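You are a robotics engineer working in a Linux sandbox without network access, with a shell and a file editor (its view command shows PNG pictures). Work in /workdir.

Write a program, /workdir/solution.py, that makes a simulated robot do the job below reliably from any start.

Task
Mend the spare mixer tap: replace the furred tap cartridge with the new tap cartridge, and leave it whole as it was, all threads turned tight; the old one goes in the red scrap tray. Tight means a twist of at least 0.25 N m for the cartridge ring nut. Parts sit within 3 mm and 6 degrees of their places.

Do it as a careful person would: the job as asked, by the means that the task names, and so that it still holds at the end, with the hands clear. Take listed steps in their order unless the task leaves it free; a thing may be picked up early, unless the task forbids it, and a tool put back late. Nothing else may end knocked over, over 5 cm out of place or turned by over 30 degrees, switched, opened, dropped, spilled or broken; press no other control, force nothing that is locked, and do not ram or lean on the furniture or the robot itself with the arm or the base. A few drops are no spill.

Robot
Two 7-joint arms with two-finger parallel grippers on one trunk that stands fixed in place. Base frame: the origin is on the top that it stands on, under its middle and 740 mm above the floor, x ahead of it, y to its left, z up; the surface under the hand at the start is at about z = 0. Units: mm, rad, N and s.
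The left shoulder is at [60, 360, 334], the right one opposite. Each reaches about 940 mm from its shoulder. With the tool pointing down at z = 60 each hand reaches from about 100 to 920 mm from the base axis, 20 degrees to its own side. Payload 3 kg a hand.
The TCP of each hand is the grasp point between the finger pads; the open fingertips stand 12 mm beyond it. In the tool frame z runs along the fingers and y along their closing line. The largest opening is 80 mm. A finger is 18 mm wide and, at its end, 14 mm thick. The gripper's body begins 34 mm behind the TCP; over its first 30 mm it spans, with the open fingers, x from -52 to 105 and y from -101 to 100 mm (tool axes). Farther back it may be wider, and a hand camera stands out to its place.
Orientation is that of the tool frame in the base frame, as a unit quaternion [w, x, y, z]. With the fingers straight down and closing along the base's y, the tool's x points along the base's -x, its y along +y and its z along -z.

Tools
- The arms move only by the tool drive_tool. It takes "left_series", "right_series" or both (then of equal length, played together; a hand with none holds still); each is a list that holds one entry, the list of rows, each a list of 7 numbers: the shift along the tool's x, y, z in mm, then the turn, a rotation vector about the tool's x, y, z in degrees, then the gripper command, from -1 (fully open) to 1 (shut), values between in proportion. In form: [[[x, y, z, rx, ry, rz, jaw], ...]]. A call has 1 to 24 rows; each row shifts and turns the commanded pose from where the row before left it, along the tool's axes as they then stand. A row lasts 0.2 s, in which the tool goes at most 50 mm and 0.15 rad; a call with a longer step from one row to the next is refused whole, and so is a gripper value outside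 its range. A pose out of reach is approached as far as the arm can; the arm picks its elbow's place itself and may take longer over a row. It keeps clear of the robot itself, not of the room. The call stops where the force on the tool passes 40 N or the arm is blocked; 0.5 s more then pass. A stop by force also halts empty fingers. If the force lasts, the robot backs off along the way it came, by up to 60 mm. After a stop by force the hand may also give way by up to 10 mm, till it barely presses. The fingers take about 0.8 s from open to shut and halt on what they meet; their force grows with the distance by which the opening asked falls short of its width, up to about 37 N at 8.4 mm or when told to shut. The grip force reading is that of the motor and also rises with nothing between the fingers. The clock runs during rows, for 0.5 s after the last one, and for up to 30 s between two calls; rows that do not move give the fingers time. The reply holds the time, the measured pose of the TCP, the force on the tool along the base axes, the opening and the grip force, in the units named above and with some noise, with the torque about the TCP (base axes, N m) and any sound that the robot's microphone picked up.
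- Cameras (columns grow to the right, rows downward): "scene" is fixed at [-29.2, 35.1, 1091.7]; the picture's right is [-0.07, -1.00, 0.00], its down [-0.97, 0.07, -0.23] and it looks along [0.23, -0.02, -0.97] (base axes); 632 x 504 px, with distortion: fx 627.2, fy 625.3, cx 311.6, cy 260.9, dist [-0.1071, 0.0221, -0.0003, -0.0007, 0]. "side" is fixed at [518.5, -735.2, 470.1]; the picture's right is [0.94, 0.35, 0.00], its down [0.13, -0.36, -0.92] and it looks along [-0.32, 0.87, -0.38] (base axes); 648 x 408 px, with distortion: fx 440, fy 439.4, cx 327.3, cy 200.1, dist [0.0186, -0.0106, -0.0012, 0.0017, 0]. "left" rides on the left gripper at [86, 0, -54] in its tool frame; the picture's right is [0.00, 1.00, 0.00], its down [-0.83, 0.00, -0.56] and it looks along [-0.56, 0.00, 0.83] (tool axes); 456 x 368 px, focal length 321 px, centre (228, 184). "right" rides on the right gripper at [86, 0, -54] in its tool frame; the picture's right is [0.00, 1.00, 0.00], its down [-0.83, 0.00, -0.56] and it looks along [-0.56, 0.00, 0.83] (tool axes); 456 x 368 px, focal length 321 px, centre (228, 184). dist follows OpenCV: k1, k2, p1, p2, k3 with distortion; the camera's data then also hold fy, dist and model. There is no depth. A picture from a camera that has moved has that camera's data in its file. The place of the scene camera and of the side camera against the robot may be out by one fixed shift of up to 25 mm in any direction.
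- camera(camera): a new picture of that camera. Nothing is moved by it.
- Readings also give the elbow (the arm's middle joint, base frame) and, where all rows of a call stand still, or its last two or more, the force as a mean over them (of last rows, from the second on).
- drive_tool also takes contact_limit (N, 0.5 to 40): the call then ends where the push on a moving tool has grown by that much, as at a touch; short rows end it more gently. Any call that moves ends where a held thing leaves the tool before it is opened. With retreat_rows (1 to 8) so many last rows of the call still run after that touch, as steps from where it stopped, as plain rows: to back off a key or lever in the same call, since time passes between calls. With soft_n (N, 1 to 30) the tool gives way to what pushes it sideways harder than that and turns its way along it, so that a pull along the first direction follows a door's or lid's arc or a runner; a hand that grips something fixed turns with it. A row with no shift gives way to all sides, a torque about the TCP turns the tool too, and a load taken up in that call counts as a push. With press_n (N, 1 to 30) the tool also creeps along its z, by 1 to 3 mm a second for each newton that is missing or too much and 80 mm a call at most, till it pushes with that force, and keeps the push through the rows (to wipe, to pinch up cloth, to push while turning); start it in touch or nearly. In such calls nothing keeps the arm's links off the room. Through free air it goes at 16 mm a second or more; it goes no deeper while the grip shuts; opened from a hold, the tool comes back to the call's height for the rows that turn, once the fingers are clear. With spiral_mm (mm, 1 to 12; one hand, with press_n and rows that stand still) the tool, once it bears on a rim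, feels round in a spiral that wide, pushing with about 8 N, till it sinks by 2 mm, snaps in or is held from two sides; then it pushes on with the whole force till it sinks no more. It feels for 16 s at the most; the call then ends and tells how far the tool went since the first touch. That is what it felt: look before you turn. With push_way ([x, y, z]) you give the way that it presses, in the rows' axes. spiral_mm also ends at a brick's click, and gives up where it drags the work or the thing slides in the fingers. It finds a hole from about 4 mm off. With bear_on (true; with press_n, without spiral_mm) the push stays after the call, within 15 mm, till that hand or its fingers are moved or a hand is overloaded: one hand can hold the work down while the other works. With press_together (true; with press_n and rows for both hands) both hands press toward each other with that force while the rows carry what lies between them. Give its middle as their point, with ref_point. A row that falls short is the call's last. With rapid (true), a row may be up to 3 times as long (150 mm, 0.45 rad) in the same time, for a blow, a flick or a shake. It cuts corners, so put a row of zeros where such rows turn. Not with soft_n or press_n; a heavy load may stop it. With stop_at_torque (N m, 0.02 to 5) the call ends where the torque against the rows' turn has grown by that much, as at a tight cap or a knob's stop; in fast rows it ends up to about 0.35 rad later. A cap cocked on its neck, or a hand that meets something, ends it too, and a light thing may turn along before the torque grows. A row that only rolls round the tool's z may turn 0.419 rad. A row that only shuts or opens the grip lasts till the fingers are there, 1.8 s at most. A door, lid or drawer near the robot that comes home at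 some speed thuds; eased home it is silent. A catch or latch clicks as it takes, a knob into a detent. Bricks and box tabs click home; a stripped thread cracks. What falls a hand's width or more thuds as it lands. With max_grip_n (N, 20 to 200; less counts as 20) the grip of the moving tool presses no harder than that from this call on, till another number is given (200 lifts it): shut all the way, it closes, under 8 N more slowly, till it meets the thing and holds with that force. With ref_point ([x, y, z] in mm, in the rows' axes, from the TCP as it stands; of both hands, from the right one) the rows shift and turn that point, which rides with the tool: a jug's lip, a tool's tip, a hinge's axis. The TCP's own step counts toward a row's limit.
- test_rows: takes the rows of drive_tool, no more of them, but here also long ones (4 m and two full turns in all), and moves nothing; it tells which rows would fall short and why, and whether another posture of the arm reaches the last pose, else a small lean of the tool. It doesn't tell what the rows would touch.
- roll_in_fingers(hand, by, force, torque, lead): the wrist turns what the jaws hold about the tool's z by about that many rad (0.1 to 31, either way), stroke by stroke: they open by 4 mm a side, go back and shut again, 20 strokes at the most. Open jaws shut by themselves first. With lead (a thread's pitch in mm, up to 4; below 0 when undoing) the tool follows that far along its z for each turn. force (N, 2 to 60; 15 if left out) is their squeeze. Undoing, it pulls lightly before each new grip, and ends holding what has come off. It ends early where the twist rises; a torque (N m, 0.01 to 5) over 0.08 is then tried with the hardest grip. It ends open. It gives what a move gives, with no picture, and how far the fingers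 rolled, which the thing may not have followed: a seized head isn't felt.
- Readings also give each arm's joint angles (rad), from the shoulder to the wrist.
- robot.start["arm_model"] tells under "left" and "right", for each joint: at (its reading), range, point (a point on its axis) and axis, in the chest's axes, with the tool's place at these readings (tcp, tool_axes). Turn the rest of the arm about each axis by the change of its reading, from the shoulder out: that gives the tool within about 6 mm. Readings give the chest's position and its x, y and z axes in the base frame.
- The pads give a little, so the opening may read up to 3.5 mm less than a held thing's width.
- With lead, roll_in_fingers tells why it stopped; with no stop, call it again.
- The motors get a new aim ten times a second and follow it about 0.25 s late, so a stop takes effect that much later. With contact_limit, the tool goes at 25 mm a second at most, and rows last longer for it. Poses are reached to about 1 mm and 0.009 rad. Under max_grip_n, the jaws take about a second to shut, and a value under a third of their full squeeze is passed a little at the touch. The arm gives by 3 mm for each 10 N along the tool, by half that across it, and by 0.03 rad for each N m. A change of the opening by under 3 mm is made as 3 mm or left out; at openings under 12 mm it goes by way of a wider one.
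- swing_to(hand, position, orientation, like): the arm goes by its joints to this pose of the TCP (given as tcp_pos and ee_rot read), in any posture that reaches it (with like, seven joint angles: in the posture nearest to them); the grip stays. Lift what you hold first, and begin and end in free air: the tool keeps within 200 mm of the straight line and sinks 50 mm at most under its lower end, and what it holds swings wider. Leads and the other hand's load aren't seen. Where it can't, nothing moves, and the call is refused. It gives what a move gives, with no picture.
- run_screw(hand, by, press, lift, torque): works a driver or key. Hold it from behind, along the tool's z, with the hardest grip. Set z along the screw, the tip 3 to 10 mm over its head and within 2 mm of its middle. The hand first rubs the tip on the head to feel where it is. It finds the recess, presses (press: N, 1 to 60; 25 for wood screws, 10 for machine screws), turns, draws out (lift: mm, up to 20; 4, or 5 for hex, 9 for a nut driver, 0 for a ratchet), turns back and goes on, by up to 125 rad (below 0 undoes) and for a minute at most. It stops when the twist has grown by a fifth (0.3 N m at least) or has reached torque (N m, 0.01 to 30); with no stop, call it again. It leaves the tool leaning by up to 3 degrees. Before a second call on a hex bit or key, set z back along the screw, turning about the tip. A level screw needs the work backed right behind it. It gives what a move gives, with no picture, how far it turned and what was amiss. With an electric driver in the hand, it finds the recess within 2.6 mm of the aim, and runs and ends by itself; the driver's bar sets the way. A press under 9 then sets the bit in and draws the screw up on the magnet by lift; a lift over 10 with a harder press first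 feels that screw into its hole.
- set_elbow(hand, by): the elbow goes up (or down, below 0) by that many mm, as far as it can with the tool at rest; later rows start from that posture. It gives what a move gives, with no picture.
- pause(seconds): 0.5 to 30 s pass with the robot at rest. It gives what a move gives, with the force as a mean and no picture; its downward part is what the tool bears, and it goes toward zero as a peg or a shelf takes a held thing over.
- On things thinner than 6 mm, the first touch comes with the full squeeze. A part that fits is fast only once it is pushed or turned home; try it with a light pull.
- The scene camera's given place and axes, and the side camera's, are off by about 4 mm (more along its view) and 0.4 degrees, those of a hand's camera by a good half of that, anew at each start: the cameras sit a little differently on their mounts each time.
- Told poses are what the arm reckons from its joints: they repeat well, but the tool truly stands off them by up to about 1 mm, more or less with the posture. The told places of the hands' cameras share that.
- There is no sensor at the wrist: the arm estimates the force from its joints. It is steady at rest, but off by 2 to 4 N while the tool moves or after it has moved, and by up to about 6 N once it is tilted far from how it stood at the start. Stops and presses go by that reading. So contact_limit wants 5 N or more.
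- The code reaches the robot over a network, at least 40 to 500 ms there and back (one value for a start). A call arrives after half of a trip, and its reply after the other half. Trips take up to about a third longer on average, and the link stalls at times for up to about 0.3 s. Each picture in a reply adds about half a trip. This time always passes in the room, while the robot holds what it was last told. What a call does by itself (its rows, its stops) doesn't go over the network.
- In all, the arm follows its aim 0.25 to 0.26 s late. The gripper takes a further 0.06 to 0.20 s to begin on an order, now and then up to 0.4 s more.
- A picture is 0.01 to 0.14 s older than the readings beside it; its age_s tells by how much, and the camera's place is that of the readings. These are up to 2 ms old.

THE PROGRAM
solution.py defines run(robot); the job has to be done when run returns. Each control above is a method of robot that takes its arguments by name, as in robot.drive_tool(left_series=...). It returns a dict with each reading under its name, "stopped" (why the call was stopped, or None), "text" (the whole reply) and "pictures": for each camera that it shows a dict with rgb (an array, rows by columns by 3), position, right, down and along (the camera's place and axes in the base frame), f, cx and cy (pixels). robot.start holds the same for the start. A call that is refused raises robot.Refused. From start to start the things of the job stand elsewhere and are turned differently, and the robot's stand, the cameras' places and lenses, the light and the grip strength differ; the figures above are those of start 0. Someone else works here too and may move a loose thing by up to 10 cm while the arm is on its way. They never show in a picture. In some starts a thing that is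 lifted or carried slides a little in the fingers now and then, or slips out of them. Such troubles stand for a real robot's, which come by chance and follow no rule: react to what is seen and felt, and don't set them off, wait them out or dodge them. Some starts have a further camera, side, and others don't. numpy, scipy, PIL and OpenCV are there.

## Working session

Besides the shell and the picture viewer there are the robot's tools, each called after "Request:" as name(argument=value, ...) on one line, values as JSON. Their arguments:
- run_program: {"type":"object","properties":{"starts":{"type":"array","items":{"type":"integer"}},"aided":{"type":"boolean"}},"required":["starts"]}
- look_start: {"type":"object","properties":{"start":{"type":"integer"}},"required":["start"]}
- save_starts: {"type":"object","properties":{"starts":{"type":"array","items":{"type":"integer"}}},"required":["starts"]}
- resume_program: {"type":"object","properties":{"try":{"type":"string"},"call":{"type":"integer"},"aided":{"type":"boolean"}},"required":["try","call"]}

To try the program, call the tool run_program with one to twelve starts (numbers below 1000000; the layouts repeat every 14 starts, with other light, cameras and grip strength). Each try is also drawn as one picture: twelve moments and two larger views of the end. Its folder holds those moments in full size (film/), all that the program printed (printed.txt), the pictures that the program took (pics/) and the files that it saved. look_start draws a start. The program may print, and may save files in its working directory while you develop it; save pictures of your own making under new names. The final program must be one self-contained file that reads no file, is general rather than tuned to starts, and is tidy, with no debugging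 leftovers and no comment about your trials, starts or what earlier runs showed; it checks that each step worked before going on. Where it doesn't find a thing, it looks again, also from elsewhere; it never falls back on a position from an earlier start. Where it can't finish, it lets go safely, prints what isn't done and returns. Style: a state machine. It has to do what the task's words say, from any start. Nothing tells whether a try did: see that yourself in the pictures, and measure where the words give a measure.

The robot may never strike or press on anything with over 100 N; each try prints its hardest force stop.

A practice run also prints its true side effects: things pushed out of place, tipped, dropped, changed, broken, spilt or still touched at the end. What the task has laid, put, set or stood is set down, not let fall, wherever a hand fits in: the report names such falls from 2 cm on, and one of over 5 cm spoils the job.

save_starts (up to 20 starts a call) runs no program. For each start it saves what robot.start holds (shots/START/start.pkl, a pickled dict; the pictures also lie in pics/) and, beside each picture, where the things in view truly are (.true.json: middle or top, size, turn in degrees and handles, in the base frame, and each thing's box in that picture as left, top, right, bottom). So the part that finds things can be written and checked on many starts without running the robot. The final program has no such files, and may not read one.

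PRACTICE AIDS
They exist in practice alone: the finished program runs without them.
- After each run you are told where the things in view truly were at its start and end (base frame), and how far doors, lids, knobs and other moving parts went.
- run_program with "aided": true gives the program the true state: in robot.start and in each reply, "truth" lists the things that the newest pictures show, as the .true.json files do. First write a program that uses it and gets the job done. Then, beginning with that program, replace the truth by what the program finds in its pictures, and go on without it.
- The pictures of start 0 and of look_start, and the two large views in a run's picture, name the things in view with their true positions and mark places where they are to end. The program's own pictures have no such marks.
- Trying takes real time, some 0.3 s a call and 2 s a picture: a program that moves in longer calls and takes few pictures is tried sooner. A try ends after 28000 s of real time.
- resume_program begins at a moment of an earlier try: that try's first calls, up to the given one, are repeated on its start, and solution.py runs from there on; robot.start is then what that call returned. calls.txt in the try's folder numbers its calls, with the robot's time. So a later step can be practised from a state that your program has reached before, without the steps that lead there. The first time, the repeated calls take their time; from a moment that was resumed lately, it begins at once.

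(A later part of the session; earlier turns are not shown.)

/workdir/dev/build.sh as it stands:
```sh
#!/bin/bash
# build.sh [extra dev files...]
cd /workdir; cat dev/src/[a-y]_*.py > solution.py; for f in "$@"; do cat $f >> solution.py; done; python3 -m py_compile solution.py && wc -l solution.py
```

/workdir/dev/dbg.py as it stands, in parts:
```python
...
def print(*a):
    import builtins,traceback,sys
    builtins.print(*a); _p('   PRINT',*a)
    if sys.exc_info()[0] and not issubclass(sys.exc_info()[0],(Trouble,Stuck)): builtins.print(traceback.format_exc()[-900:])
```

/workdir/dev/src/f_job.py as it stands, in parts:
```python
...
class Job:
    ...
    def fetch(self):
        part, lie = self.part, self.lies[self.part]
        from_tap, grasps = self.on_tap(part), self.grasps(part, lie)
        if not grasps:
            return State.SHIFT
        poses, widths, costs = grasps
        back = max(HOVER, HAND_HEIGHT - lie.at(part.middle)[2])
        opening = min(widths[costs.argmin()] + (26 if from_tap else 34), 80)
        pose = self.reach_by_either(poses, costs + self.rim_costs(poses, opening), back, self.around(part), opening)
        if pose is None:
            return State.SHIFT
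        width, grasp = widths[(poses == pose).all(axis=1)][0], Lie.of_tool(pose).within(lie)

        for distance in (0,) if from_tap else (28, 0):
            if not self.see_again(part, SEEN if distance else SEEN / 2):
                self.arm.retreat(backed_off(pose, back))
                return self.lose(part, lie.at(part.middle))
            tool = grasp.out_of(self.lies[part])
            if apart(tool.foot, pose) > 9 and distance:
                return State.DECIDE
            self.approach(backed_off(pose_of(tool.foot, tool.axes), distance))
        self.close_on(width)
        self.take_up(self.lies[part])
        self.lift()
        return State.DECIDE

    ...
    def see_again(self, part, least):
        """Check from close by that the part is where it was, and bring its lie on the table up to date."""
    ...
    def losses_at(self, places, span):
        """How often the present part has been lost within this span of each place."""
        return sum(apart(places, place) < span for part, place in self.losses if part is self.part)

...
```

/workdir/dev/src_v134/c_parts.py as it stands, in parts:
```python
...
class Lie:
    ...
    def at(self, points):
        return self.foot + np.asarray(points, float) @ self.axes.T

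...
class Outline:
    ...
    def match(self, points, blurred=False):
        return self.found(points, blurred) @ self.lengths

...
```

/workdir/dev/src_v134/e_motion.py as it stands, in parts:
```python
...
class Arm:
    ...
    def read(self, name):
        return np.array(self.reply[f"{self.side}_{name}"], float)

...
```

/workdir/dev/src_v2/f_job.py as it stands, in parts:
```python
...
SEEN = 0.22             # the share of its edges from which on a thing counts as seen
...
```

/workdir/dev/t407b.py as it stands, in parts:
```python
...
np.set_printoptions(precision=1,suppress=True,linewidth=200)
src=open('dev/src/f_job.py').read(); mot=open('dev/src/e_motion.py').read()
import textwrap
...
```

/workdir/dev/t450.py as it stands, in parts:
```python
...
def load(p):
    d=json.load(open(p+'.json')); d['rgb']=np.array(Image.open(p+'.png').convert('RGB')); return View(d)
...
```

View /workdir/runs/137_start203/film.png

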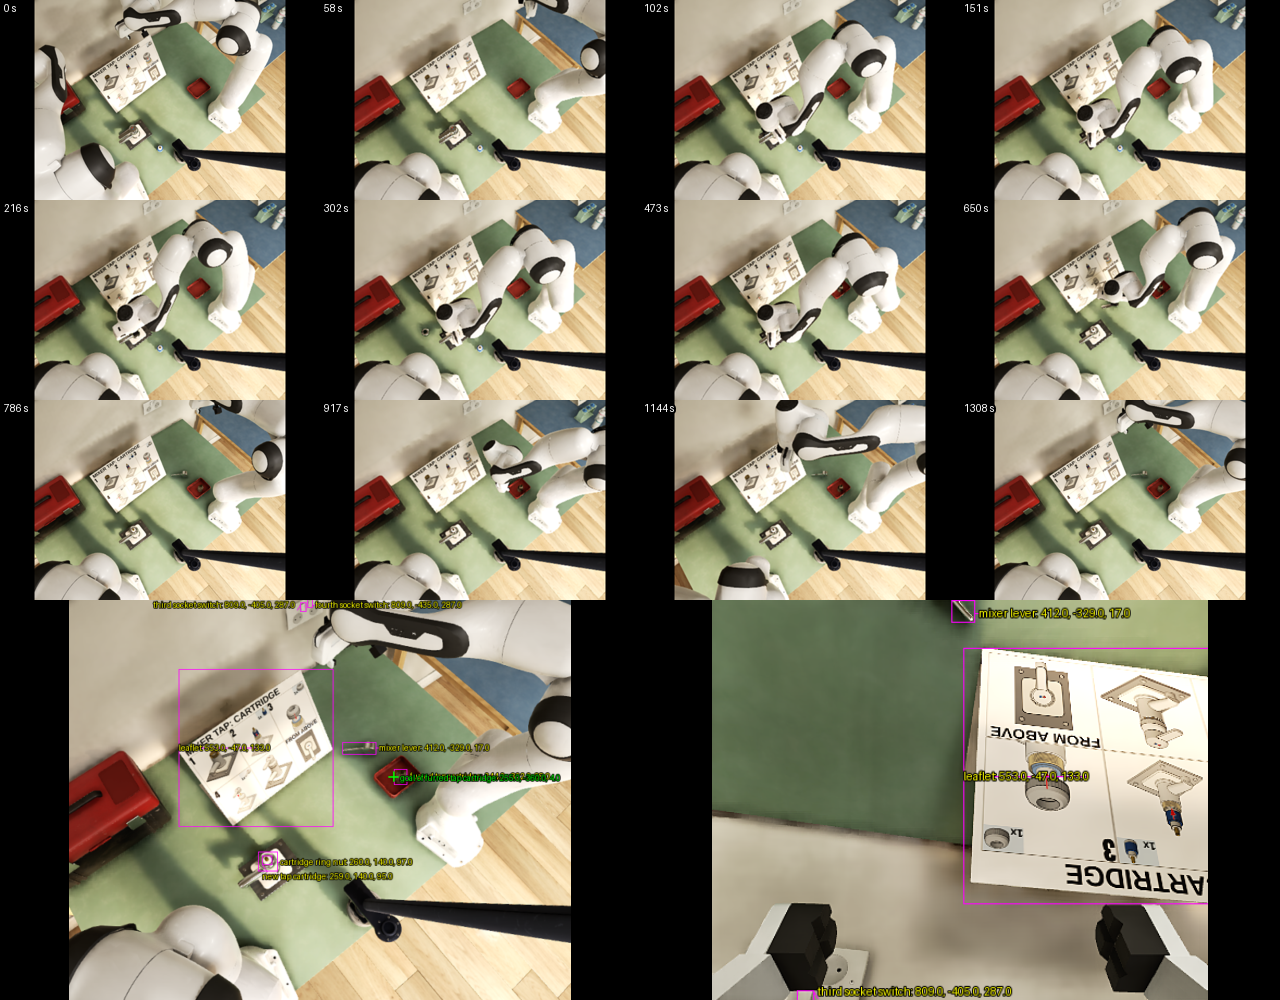

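```bash
cd /workdir; for s in 265 219 213 257 267; do echo "== $s"; grep -E "^[0-9]+ t|PRINT|guesses|confirm |see_again [TF]" runs/137_start$s/dbg.txt | grep -B4 -A8 "PRINT Looking" | cut -c1-170; done; cat > dev/t203.py <<'E'
import sys; sys.path.insert(0,'dev')
import pickle,cv2,numpy as np
f=open('runs/137_start203/log.pkl','rb'); ims=[]
while True:
    try: r=pickle.load(f)
    except EOFError: break
    if r['n'] in (393,397,402,418,364,367):
        im=cv2.imdecode(r['pic']['rgb'],1); cv2.putText(im,str(r['n']),(5,20),0,0.7,(0,255,255),2); ims.append(im)
cv2.imwrite('/tmp/m203.png',np.vstack([np.hstack(ims[:3]),np.hstack(ims[3:])]))
E
python3 dev/t203.py
```

```text
== 265
193 t311 MOUNT new cartridge right
212 t340 FETCH ring nut right
    217 see_again True ring nut [356.8 314.    0. ] h-19 t0 share 0.48
    219 see_again False ring nut [356.8 314.    0. ] h-19 t0 share 0.09
   PRINT Looking for the ring nut.
220 t352 SEARCH ring nut right
    224 guesses  [([395.0, 264.0, 0.0], 0), ([486.0, 266.0, 25.0], 90)] share 0.06
    228 confirm  ring nut [395.3 263.8   0. ] h-1 t0 share 0.39
228 t361 FETCH ring nut right
    233 see_again True ring nut [395.3 263.2   0. ] h-2 t0 share 0.41
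    236 see_again True ring nut [395.3 263.1   0. ] h-2 t0 share 0.51
240 t384 MOUNT ring nut right
254 t405 TIGHTEN ring nut right
== 219
223 t354 TIGHTEN ring nut right
297 t493 FETCH lever right
    301 see_again True lever [381.6  49.5   0. ] h12 t0 share 0.32
    303 see_again False lever [381.6  49.5   0. ] h12 t0 share 0.01
   PRINT Looking for the lever.
304 t505 SEARCH lever right
    309 guesses  [([364.0, -7.0, 0.0], 0), ([358.0, 235.0, 21.0], 90), ([429.0, 8.0, 21.0], 90)] share 0.01
    313 confirm  lever [363.9  -6.9  -0. ] h4 t0 share 0.46
313 t523 FETCH lever right
    317 see_again True lever [363.8  -6.9  -0. ] h5 t0 share 0.50
    320 see_again True lever [365.9  -7.7  -0. ] h6 t0 share 0.32
324 t543 MOUNT lever right
342 t567 INSPECT  right
== 213
63 t78 FETCH lever right
    67 see_again True lever [209.3 289.  113.5] h90 t0 share 0.35
   PRINT fetch: the part has slipped
70 t95 RECOVER lever right
   PRINT Looking for the lever.
74 t100 SEARCH lever right
    78 guesses  [([289.0, 438.0, 0.0], 0)] share 0.00
    82 confirm  lever [289.2 439.6   0. ] h-92 t0 share 0.32
82 t113 UNSCREW ring nut right
182 t276 PARK ring nut right
    195 see_again True ring nut [283.5 120.7   0. ] h-52 t0 share 0.45
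195 t294 FETCH old cartridge right
    200 see_again True old cartridge [209.3 289.   61. ] h90 t0 share 0.52
--
    415 see_again True lever [209.9  97.    0. ] h-228 t0 share 0.40
415 t653 FETCH lever left
    429 see_again True lever [212.5  94.9   0. ] h-229 t0 share 0.47
    431 see_again False lever [212.5  94.9   0. ] h-229 t0 share 0.05
   PRINT Looking for the lever.
432 t714 SEARCH lever right
    436 guesses  [([199.0, 41.0, 0.0], 0), ([399.0, 169.0, 0.0], 0), ([54.0, 8.0, 21.0], 90)] share 0.10
    440 confirm  lever [199.7  41.6   0. ] h-222 t0 share 0.38
440 t730 FETCH lever right
    444 see_again True lever [199.6  41.7   0. ] h-221 t0 share 0.45
    446 see_again True lever [199.9  41.5   0. ] h-222 t0 share 0.43
450 t748 MOUNT lever right
470 t776 INSPECT  right
== 257
160 t304 SCRAP old cartridge right
172 t326 FETCH new cartridge right
    177 see_again True new cartridge [128.3  31.9   0. ] h0 t0 share 0.50
    179 see_again True new cartridge [128.2  31.6   0. ] h0 t0 share 0.51
   PRINT Looking for the new cartridge.
   PRINT fetch: the fingers closed to 33 mm, not on the new cartridge
182 t346 RECOVER new cartridge right
186 t353 SEARCH new cartridge right
    191 guesses  [([129.0, 31.0, 0.0], 0)] share 0.07
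    195 confirm  new cartridge [129.   31.6   0. ] h-2 t0 share 0.52
195 t366 FETCH new cartridge right
    200 see_again True new cartridge [129.2  31.7   0. ] h-2 t0 share 0.51
    202 see_again True new cartridge [129.   31.4   0. ] h-2 t0 share 0.52
--
262 t486 MOUNT ring nut right
274 t507 TIGHTEN ring nut right
351 t675 FETCH lever right
    356 see_again False lever [415.9 290.1   0. ] h61 t0 share 0.03
   PRINT Looking for the lever.
357 t685 SEARCH lever right
    361 guesses  [([365.0, 356.0, 0.0], 0), ([523.0, 409.0, 21.0], 90)] share 0.11
    365 confirm  lever [365.1 356.5   0. ] h76 t0 share 0.34
365 t702 FETCH lever right
    371 see_again True lever [365.1 356.7   0. ] h76 t0 share 0.43
    373 see_again True lever [365.1 356.3   0. ] h76 t0 share 0.44
   PRINT fetch: the part has slipped
376 t728 RECOVER lever right
   PRINT Looking for the lever.
380 t735 SEARCH lever right
    384 guesses  [([363.0, 351.0, 0.0], 0), ([354.0, 418.0, 21.0], 90)] share 0.14
    389 confirm  lever [363.  352.1  -0. ] h84 t0 share 0.34
389 t752 FETCH lever right
    393 see_again True lever [363.1 352.3  -0. ] h84 t0 share 0.45
    396 see_again True lever [363.  351.6  -0. ] h84 t0 share 0.40
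400 t778 MOUNT lever right
421 t814 INSPECT  right
== 267
    237 see_again True ring nut [560.9 374.4   0. ] h21 t0 share 0.42
241 t385 MOUNT ring nut left
   PRINT mount: the part has slipped
243 t387 RECOVER ring nut left
   PRINT Looking for the ring nut.
247 t393 SEARCH ring nut left
    252 guesses  [([570.0, 369.0, 0.0], 0), ([472.0, 238.0, 25.0], 90)] share 0.34
    256 confirm  ring nut [569.5 369.3   0. ] h2 t0 share 0.37
256 t403 FETCH ring nut left
    260 see_again True ring nut [569.8 369.1   0. ] h1 t0 share 0.53
    263 see_again True ring nut [569.5 369.1   0. ] h2 t0 share 0.40
267 t424 MOUNT ring nut left
282 t444 TIGHTEN ring nut left
```

View /tmp/m203.png

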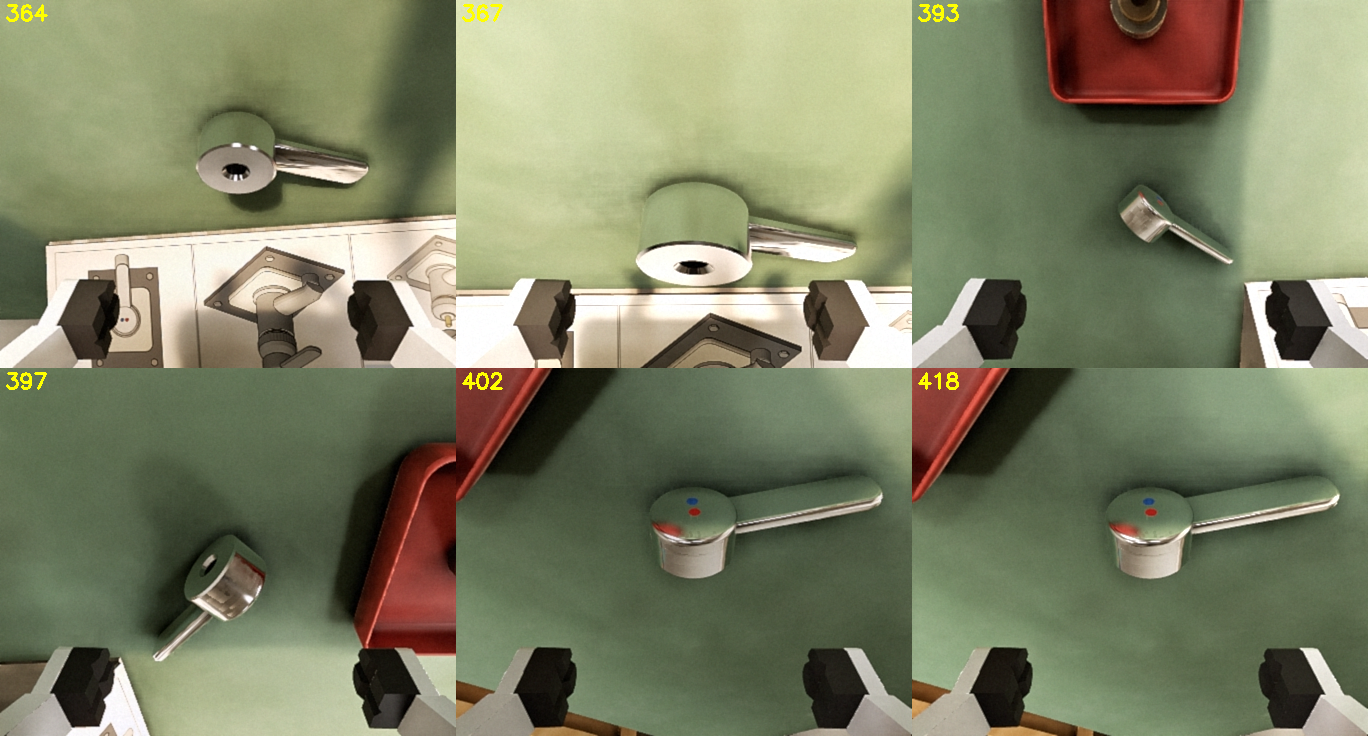

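```bash
cd /workdir; cat > dev/t_sa.py <<'E'
import re,glob,numpy as np
rows=[];ok=[]
for f in sorted(glob.glob('runs/*/dbg.txt')):
    if int(f[5:8])<80: continue
    L=open(f).read().split('\n'); st='';k=0
    for i,l in enumerate(L):
        m=re.match(r'\d+ t\d+ (\w+)',l)
        if m: st=m[1];k=0
        m=re.match(r'\s+(\d+) see_again (True|False) ([a-z ]+) \[([^\]]*)\] h(\S+) t(\d+) share (\S+)',l)
        if not m: continue
        k+=1; p=np.array(m[4].split(),float)
        if p[2]>55: continue
        if m[2]=='True': ok.append((st,k,m[3],int(m[6]),float(m[7]))); continue
        nxt=None
        for l2 in L[i+1:]:
            m2=re.match(r'\s+\d+ confirm  '+m[3]+r' \[([^\]]*)\] h(\S+) t(\d+)',l2)
            if m2: nxt=(np.linalg.norm(np.array(m2[1].split(),float)[:2]-p[:2]).round(),int(m2[3])); break
        rows.append((float(m[7]),st,k,m[3],int(m[6]),nxt,f[5:-8],m[1]))
for r in sorted(rows,key=lambda r:r[0]): print(r)
for name in ['lever','ring nut','new cartridge','old cartridge']:
    for lab,c in (('up',lambda t:t<20),('side',lambda t:20<=t<150),('down',lambda t:t>=150)):
        s=[o[4] for o in ok if o[2]==name and c(o[3]) and o[0]=='FETCH' and o[1]==1]
        if s: print(name,lab,len(s),np.percentile(s,[0,5,25,50]).round(2))
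E
python3 dev/t_sa.py
```

```text
(-0.08, 'FETCH', 2, 'lever', 0, (np.float64(82.0), 0), '090_start259', '305')
(-0.02, 'FETCH', 2, 'new cartridge', 0, (np.float64(73.0), 0), '133_start362', '219')
(0.01, 'FETCH', 1, 'new cartridge', 0, (np.float64(65.0), 0), '082_start4', '235')
(0.01, 'FETCH', 2, 'lever', 0, (np.float64(59.0), 0), '137_start219', '303')
(0.02, 'FETCH', 1, 'new cartridge', 0, (np.float64(71.0), 0), '092_start141', '181')
(0.02, 'FETCH', 2, 'ring nut', 0, (np.float64(86.0), 0), '092_start323', '249')
(0.02, 'FETCH', 2, 'new cartridge', 0, (np.float64(57.0), 0), '133_start375', '187')
(0.03, 'FETCH', 1, 'lever', 0, (np.float64(72.0), 0), '091_start313', '338')
(0.03, 'FETCH', 2, 'old cartridge', 90, (np.float64(94.0), 90), '106_start357', '183')
(0.03, 'FETCH', 1, 'lever', 0, (np.float64(84.0), 0), '137_start257', '356')
(0.05, 'FETCH', 2, 'ring nut', 0, (np.float64(68.0), 0), '095_start109', '242')
(0.05, 'FETCH', 2, 'lever', 0, (np.float64(55.0), 0), '137_start213', '431')
(0.06, 'FETCH', 2, 'old cartridge', 90, (np.float64(79.0), 90), '105_start359', '181')
(0.09, 'FETCH', 2, 'new cartridge', 0, (np.float64(94.0), 0), '090_start224', '174')
(0.09, 'FETCH', 2, 'ring nut', 0, (np.float64(63.0), 0), '137_start265', '219')
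(0.17, 'FETCH', 1, 'lever', 177, (np.float64(2.0), 177), '133_start407', '523')
(0.21, 'FETCH', 1, 'lever', 90, (np.float64(1.0), 89), '124_start375', '322')
(0.21, 'FETCH', 1, 'lever', 23, (np.float64(13.0), 0), '128_start389', '332')
(0.21, 'FETCH', 1, 'lever', 91, None, '137_start203', '418')
(0.22, 'FETCH', 1, 'lever', 91, (np.float64(0.0), 91), '137_start203', '402')
lever up 106 [0.25 0.34 0.41 0.45]
lever side 26 [0.29 0.31 0.35 0.38]
lever down 13 [0.22 0.23 0.31 0.34]
ring nut up 82 [0.39 0.41 0.46 0.48]
ring nut down 6 [0.4  0.4  0.42 0.44]
new cartridge up 141 [0.41 0.47 0.5  0.53]
new cartridge side 28 [0.32 0.43 0.53 0.57]
old cartridge up 10 [0.31 0.36 0.47 0.48]
old cartridge side 81 [0.23 0.39 0.43 0.46]
```

```bash
cd /workdir; python3 - <<'E'
p='dev/src/f_job.py'; s=open(p).read()
old='''        for distance in (0,) if from_tap else (28, 0):
            if not self.see_again(part, SEEN if distance else SEEN / 2):
'''
new='''        faint = self.losses_at(lie.at(part.middle), 12)     # it has turned up where it seemed to be gone
        for distance in (0,) if from_tap else (28, 0):
            if not self.see_again(part, SEEN if distance and not faint else SEEN / 2):
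'''
assert old in s
open(p,'w').write(s.replace(old,new))
E
sed -n '/^172 t326/,/^2[0-9][0-9] t[0-9]* MOUNT/p' runs/137_start257/dbg.txt | cut -c1-200; grep -l "closed to" runs/1[0-3]*/printed.txt | while read f; do echo $f $(grep "closed to" $f); done; dev/build.sh dev/log.py dev/dbg.py
```

```text
172 t326 FETCH new cartridge right
  173 drive r t330 [ 276.5 -244.1  119. ] 28.2 -19.9 F[ 1.6 -0.2 -1.8] Mz-0.05 o58.0 g0 q3 -0.8  
  174 set_e r t332 [ 276.4 -244.2  119. ] 28.2 -20.1 F[ 0.  -0.5 -1.4] Mz-0.06 o58.0 g0 q3 -0.6  
  176 drive r t335 [174.3  81.4 105.9] 45.1 -50.0 F[ 1.4  2.1 -1.8] Mz-0.03 o58.0 g0 q3 -0.2  
  177 pic right ['see_again', 'g'] 
    177 see_again True new cartridge [128.3  31.9   0. ] h0 t0 share 0.50
  178 drive r t339 [143.3  47.2  68.7] 44.9 -49.9 F[ 1.1  1.1 -0.9] Mz-0.09 o58.0 g0 q3 -0.2  
  179 pic right ['see_again', 'g'] 
    179 see_again True new cartridge [128.2  31.6   0. ] h0 t0 share 0.51
  180 drive r t342 [127.7  31.5  51. ] 44.9 -49.9 F[ 1.8  1.5 -0.4] Mz0.04 o58.0 g0 q3 -0.2  
  181 drive r t343 [128.8  31.7  49.9] 45.6 -50.3 F[ 1.1  2.3 -0.6] Mz0.08 o58.0 g0 q3 -0.2  
  182 drive r t346 [128.8  31.7  49.9] 45.5 -50.3 F[ 1.1  2.3 -0.4] Mz0.08 o32.8 g37 q3 -0.2  
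   PRINT Looking for the new cartridge.
   PRINT fetch: the fingers closed to 33 mm, not on the new cartridge
182 t346 RECOVER new cartridge right
  183 drive r t348 [128.8  31.7  49.9] 45.5 -50.3 F[ 1.1  2.2 -0.4] Mz0.08 o32.8 g37 q3 -0.2  
  184 drive r t349 [128.8  31.7  49.9] 45.5 -50.3 F[ 1.1  2.3 -0.6] Mz0.08 o48.8 g0 q3 -0.2  
  185 drive r t351 [144.8  48.8  68.8] 45.5 -50.3 F[ 1.2  0.8 -1.9] Mz-0.12 o48.8 g0 q3 -0.2  
  186 drive r t353 [144.8  48.2 109. ] 45.5 -50.3 F[ 0.   0.9 -2.4] Mz0.06 o48.8 g0 q3 -0.2  
186 t353 SEARCH new cartridge right
  187 drive r t354 [144.8  48.2 108.9] 45.5 -50.3 F[ 0.1  0.9 -2.4] Mz0.05 o79.6 g0 q3 -0.2  
  189 drive r t358 [149.6 -43.  167.3] 105.7 0.0 F[-0.1  0.1 -0.4] Mz-0.1 o79.6 g0 q3 -0.3  
  190 drive r t359 [148.6 -44.  167. ] 104.6 -0.2 F[ 0.1 -0.7 -1.2] Mz-0.09 o79.6 g0 q3 -0.3  
  191 pic right ['look_at', 'search'] 
    191 guesses  [([129.0, 31.0, 0.0], 0)] share 0.07
  192 drive r t362 [148.6 -44.  167. ] 104.6 -0.2 F[ 0.1 -0.7 -1.2] Mz-0.09 o79.6 g0 q3 -0.3  
  194 drive r t366 [128.7  30.6 105.1] 29.5 -15.2 F[2.1 0.1 0.4] Mz0.02 o79.6 g0 q3 -0.2  
  195 pic right ['look_at', 'confirm'] 
    195 confirm  new cartridge [129.   31.6   0. ] h-2 t0 share 0.52
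195 t366 FETCH new cartridge right
  196 drive r t373 [128.8  30.7 104.8] 29.6 -15.2 F[2.1 0.1 0.2] Mz0.03 o57.6 g0 q3 -0.2  
  198 drive r t375 [177.1  78.4 105.4] 44.9 -50.3 F[-0.3 -0.2 -1.2] Mz-0.03 o57.6 g0 q3 -0.2  
  199 drive r t377 [175.9  78.9 106.5] 44.7 -49.9 F[ 0.4  0.3 -1.5] Mz-0.09 o57.6 g0 q3 -0.2  
  200 pic right ['see_again', 'g'] 
    200 see_again True new cartridge [129.2  31.7   0. ] h-2 t0 share 0.51
  201 drive r t381 [144.3  46.7  68.4] 44.7 -49.9 F[ 0.1  1.5 -1.7] Mz0.08 o57.6 g0 q3 -0.2  
  202 pic right ['see_again', 'g'] 
    202 see_again True new cartridge [129.   31.4   0. ] h-2 t0 share 0.52
  203 drive r t384 [128.2  31.7  50. ] 44.7 -49.9 F[ 1.2  0.  -1.2] Mz0.04 o57.6 g0 q3 -0.2  
  204 drive r t385 [129.3  31.5  49.6] 45.2 -49.9 F[ 1.1  0.  -1. ] Mz0.0 o57.6 g0 q3 -0.2  
  205 drive r t388 [129.3  31.8  50.7] 45.3 -49.9 F[ 0.  -0.4 -0.7] Mz-0.01 o22.8 g37 q3 -0.2  
  206 drive r t390 [162.3  65.   91.2] 45.3 -49.9 F[ 1.5  1.1 -3.4] Mz-0.07 o22.8 g36 q3 -0.2  
  207 pic right ['lift', 'fetch'] 
    207 see_held  [-38.9  -0.5  33.2] up -50.1 share 0.30
207 t390 MOUNT new cartridge right
runs/124_start435/printed.txt fetch: the fingers closed to 0 mm, not on the new cartridge
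runs/134_start453/printed.txt fetch: the fingers closed to 32 mm, not on the new cartridge
runs/137_start257/printed.txt fetch: the fingers closed to 33 mm, not on the new cartridge
2150 solution.py
```

Request:
run_program(starts=[203])

```text
start 203: the program ran to its end; ended at 1156 s after 629 calls; force stops 1, the hardest at 40 N; side effects: none; picture: runs/138_start203/film.png
truly, at the start (base frame, mm): new tap cartridge middle [103.0, 79.0, 34.0], turned 28.0 degrees; cartridge ring nut middle [260.0, 140.0, 96.0], turned -180.0 degrees; mixer lever middle [260.0, 174.0, 129.0], turned -180.0 degrees; scrap dish top [255.0, -360.0, 4.0], turned -90.0 degrees; leaflet middle [553.0, -47.0, 133.0], turned -87.0 degrees; hobby tool box lid middle [684.0, 490.0, 167.0], turned to -0.0 degrees (shut 0.0, open 105.0); third socket switch middle [809.0, -405.0, 287.0], turned to -7.0 degrees (shut -7.0, open 7.0); fourth socket switch middle [809.0, -435.0, 287.0], turned to 7.0 degrees (shut -7.0, open 7.0); hobby tool box middle [685.0, 490.0, 62.0], turned -90.0 degrees
truly, at the end (base frame, mm): new tap cartridge middle [260.0, 140.0, 95.0], turned -108.0 degrees; cartridge ring nut middle [260.0, 140.0, 96.0], turned -34.0 degrees; mixer lever middle [261.0, 174.0, 129.0], turned 179.0 degrees; furred tap cartridge middle [258.0, -352.0, 21.0], turned 91.0 degrees; scrap dish top [253.0, -360.0, 4.0], turned -89.0 degrees; fourth socket switch middle [809.0, -435.0, 287.0], turned to 7.0 degrees (shut -7.0, open 7.0); third socket switch middle [809.0, -405.0, 287.0], turned to -7.0 degrees (shut -7.0, open 7.0)
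truly, parts that move: hobby tool box lid turns from 0 (shut) to 105 (open) degrees: -0 at the start, -0 to -0 on the way, -0 at the end; third socket switch turns from -7 (shut) to 7 (open) degrees: -7 at the start, -7 to -7 on the way, -7 at the end; fourth socket switch turns from -7 (shut) to 7 (open) degrees: 7 at the start, 7 to 7 on the way, 7 at the end
unscrew: the part has slipped
Looking for the ring nut.
scrap: the part has slipped
Looking for the old cartridge.
scrap: the part has slipped
Looking for the old cartridge.
mount: the part has slipped
Looking for the lever.
mount: the part has slipped
Looking for the lever.
fetch: the left arm was stopped: stopped in row 4 (left hand): the force on the tool passed its limit at 40 N (the readings are from after the stop); the commanded pose is now the measured one
Looking for the lever.
Looking for the lever.
park: the part has slipped
Looking for the lever.
Looking for the lever.
The tap has its new cartridge, and the old one is in the scrap tray.
```

```bash
cd /workdir; dev/build.sh; diff dev/final_134.py solution.py; grep -E "^[0-9]+ t|PRINT|guesses|confirm |see_again [TF]|see_held" runs/138_start203/dbg.txt | cut -c1-200 | sed -n '1,200p'
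```

```text
2061 solution.py
1197,1210c1197,1199
<         rough, whole = self.tap.foot, assembly([LEVER, NUT, OLD])
<         poses = np.vstack([poses_over(rough, z, np.arange(0, 360, 15.0)) for z in (235, 335)])
<         while True:
<             pose = arm.reach(poses, arm.cost(poses, 0) + poses[:, 2], 0)
<             if pose is None:
<                 raise Stuck("the tap cannot be made out from close by")
<             views = [arm.look()]
<             found = fit(whole, search_tap(views[0], rough).lie, views, (5, 5, 3, 0, 0, 5))
<             if found.share > 0.3 and pose[2] < LAYERS[-1]:
<                 break
<             poses = poses[(poses[:, 2] != pose[2]) | (abs(wrap(poses[:, 3] - pose[3])) > 25)]
<             self.close_views += views
<             self.map_room()
<         self.place_tap(found.lie)
---
>         rough = self.tap.foot
>         lie, *views = self.make_out_tap(rough)
>         self.place_tap(lie)
1217c1206
<         tap, arm.mount = calibrate(whole, self.tap, views)
---
>         tap, arm.mount = calibrate(assembly([LEVER, NUT, OLD]), self.tap, views)
1262a1252
>         faint = self.losses_at(lie.at(part.middle), 12)     # it has turned up where it seemed to be gone
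1264c1254
<             if not self.see_again(part, SEEN if distance else SEEN / 2):
---
>             if not self.see_again(part, SEEN if distance and not faint else SEEN / 2):
1615a1606,1621
> 
>     def make_out_tap(self, rough):
>         """The tap's lie and the close view that shows it: from above its rough place, or else from beside that."""
>         arm = self.worker
>         back = level(bearing(arm.pose[:3] - rough))
>         for aside in (0, 35, 70):
>             poses = np.vstack([poses_over(rough + aside * back, z, np.arange(0, 360, 15.0)) for z in (235, 335)])
>             while (pose := arm.reach(poses, arm.cost(poses, 0) + poses[:, 2], 0)) is not None:
>                 view = arm.look()
>                 found = fit(assembly([LEVER, NUT, OLD]), search_tap(view, rough).lie, [view], (5, 5, 3, 0, 0, 5))
>                 if found.share > 0.3 and pose[2] < LAYERS[-1]:
>                     return found.lie, view
>                 poses = poses[(poses[:, 2] != pose[2]) | (abs(wrap(poses[:, 3] - pose[3])) > 25)]
>                 self.close_views.append(view)
>                 self.map_room()
>         raise Stuck("the tap cannot be made out from close by")
0 t0 SURVEY  
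18 t56 MEASURE_TAP  right
52 t84 FETCH lever right
    56 see_again True lever [259.8 139.3 113.5] h90 t0 share 0.43
    60 see_held  [ 0.1 -1.4 14.9] up 0.2 share 0.02
60 t104 PARK lever right
    64 see_held  [ 0.1 -0.6 15.3] up 0.2 share 0.06
    70 see_again True lever [391.1 290.7   0. ] h72 t0 share 0.50
70 t121 UNSCREW ring nut right
   PRINT unscrew: the part has slipped
139 t253 RECOVER ring nut right
   PRINT Looking for the ring nut.
143 t258 SEARCH ring nut right
    149 guesses  [] share 0.48
    161 guesses  [([182.0, 273.0, 25.0], 90), ([327.0, 197.0, 31.0], 90)] share 0.39
    170 confirm   share -0.01
    174 confirm   share 0.13
    181 guesses  [([173.0, -41.0, 0.0], 0), ([72.0, 85.0, 25.0], 90)] share 0.23
    185 confirm  ring nut [173. -41.   0.] h-1 t0 share 0.41
185 t324 FETCH old cartridge right
    190 see_again True old cartridge [259.8 139.3  61. ] h90 t0 share 0.51
    195 see_held  [-0.4 -0.5 50.6] up -0.1 share 0.38
195 t346 SCRAP old cartridge right
   PRINT scrap: the part has slipped
197 t351 RECOVER old cartridge right
   PRINT Looking for the old cartridge.
201 t357 SEARCH old cartridge right
    205 guesses  [([298.0, -155.0, 17.0], 90), ([318.0, -168.0, 17.0], 90), ([467.0, -265.0, 17.0], 90)] share 0.22
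    209 confirm  old cartridge [ 298.  -154.8   17.3] h-29 t90 share 0.34
209 t366 FETCH old cartridge right
    213 see_again True old cartridge [ 298.6 -154.9   17.3] h-29 t90 share 0.46
    215 see_again True old cartridge [ 298.5 -155.4   17.3] h-29 t90 share 0.39
    219 see_held  [-21.6  -0.8   3.1] up -89.1 share 0.29
219 t386 SCRAP old cartridge right
   PRINT scrap: the part has slipped
221 t388 RECOVER old cartridge right
   PRINT Looking for the old cartridge.
225 t395 SEARCH old cartridge right
    232 guesses  [([357.0, -188.0, 17.0], 90)] share -0.02
    236 confirm  old cartridge [ 357.4 -187.3   17.3] h-60 t90 share 0.38
236 t407 FETCH old cartridge right
    240 see_again True old cartridge [ 357.1 -187.3   17.3] h-59 t90 share 0.52
    243 see_again True old cartridge [ 356.8 -187.9   17.3] h-59 t90 share 0.37
    248 see_held  [-21.3  -0.8   2.4] up -88.8 share 0.50
248 t429 SCRAP old cartridge right
    253 see_held  [-22.6  -1.4   2.6] up -88.8 share 0.43
259 t445 FETCH new cartridge right
    266 see_again True new cartridge [102.1  78.5   0. ] h1 t0 share 0.49
    268 see_again True new cartridge [102.   78.9   0. ] h2 t0 share 0.46
    273 see_held  [10.3  0.3 49.8] up 12.2 share 0.25
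273 t470 MOUNT new cartridge right
    278 see_held  [12.1  0.3 49.8] up 13.2 share 0.20
293 t501 FETCH ring nut right
    298 see_again True ring nut [173.  -40.8   0. ] h-3 t0 share 0.43
    301 see_again True ring nut [173.5 -40.6   0. ] h-2 t0 share 0.45
    305 see_held  [ 0.1  0.5 14.1] up 0.2 share 0.07
305 t521 MOUNT ring nut right
    309 see_held  [ 0.1  0.3 13.4] up 0.2 share 0.00
317 t541 TIGHTEN ring nut right
393 t691 FETCH lever right
    399 see_again True lever [390.6 290.6   0. ] h72 t0 share 0.48
    403 see_again True lever [392.  292.6   0. ] h72 t0 share 0.34
    407 see_held  [ 0.  -0.  15.8] up 0.2 share 0.08
407 t713 MOUNT lever right
   PRINT mount: the part has slipped
410 t717 RECOVER lever right
   PRINT Looking for the lever.
414 t722 SEARCH lever right
    418 guesses  [([357.0, 213.0, 21.0], 90), ([354.0, 224.0, 0.0], 0), ([463.0, 121.0, 21.0], 90)] share 0.04
    422 confirm   share 0.24
    426 confirm  lever [355.1 223.9  -0.6] h-129 t2 share 0.27
426 t741 FETCH lever right
    430 see_again True lever [355.2 222.   -0.6] h-130 t2 share 0.23
    432 see_again True lever [354.4 222.1  -0.6] h-129 t2 share 0.24
    436 see_held  [ 0.3 -0.1 13.4] up 2.2 share 0.02
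436 t760 MOUNT lever right
   PRINT mount: the part has slipped
438 t763 RECOVER lever right
   PRINT Looking for the lever.
442 t769 SEARCH lever right
    446 guesses  [([343.0, 202.0, 27.0], 177), ([343.0, 202.0, 27.0], 177), ([470.0, 142.0, 21.0], 90)] share 0.00
    450 confirm  lever [341.  201.5   0. ] h-114 t0 share 0.27
450 t783 FETCH lever right
    464 see_again True lever [340.4 201.6   0. ] h-114 t0 share 0.42
    466 see_again True lever [340.  203.2   0. ] h-114 t0 share 0.28
   PRINT fetch: the left arm was stopped: stopped in row 4 (left hand): the force on the tool passed its limit at 40 N (the readings are from after the stop); the commanded pose is now the measured on
468 t826 RECOVER lever left
472 t832 FETCH lever left
    477 see_again False lever [340.  203.2   0. ] h-114 t0 share 0.19
   PRINT Looking for the lever.
478 t838 SEARCH lever left
    493 guesses  [([341.0, 204.0, -0.0], 0)] share 0.11
    498 confirm  lever [339.2 202.7  27.4] h73 t177 share 0.27
498 t899 FETCH lever right
    503 see_again True lever [338.8 202.1  27.4] h72 t177 share 0.30
    506 see_again True lever [340.1 203.3  27.4] h73 t177 share 0.23
    512 see_held  [-0.7  0.1 -1.4] up -168.9 share -0.03
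512 t922 MOUNT lever right
512 t922 PARK lever right
    521 see_held  [-0.7  0.1 -1.4] up -168.9 share 0.23
   PRINT Looking for the lever.
526 t954 SEARCH lever right
    530 guesses  [([414.0, -372.0, 21.0], 90), ([414.0, -372.0, 21.0], 90), ([480.0, -247.0, 21.0], 90)] share 0.34
    534 confirm  lever [ 414.2 -371.8   20.7] h-217 t90 share 0.27
534 t968 FETCH lever right
    539 see_again True lever [ 413.9 -371.3   20.7] h-217 t90 share 0.26
    541 see_again True lever [ 413.8 -370.8   20.7] h-217 t90 share 0.36
    545 see_held  [-3.3 -1.3 -0.2] up -77.9 share -0.01
545 t991 MOUNT lever right
545 t991 PARK lever right
   PRINT park: the part has slipped
547 t998 RECOVER lever right
   PRINT Looking for the lever.
551 t1004 SEARCH lever right
    557 guesses  [([346.0, -299.0, 21.0], 90), ([273.0, -315.0, 21.0], 90)] share 0.23
    561 confirm  lever [ 347.5 -298.6   20.7] h-194 t90 share 0.23
561 t1018 FETCH lever right
    566 see_again True lever [ 346.5 -298.5   20.7] h-195 t90 share 0.23
    569 see_again True lever [ 345.8 -297.6   20.7] h-193 t90 share 0.31
    573 see_held  [-3.3 -0.9  0.2] up -89.9 share 0.40
573 t1041 MOUNT lever right
573 t1041 PARK lever right
    578 see_held  [-3.3 -0.9  0.2] up -89.9 share 0.33
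   PRINT Looking for the lever.
583 t1061 SEARCH lever right
    592 guesses  [([250.0, -37.0, 0.0], 0), ([250.0, -37.0, 0.0], 0), ([176.0, 73.0, 27.0], 177)] share 0.40
    596 confirm  lever [250.7 -36.2   0. ] h-196 t0 share 0.38
596 t1097 FETCH lever right
    600 see_again True lever [250.4 -35.6   0. ] h-198 t0 share 0.43
    602 see_again True lever [250.8 -36.1   0. ] h-197 t0 share 0.38
    606 see_held  [-0.4  0.5 14.3] up 0.2 share 0.06
606 t1116 MOUNT lever right
    612 see_held  [-0.4 -0.7 15.1] up 0.2 share -0.02
624 t1142 INSPECT  right
   PRINT The tap has its new cartridge, and the old one is in the scrap tray.
```

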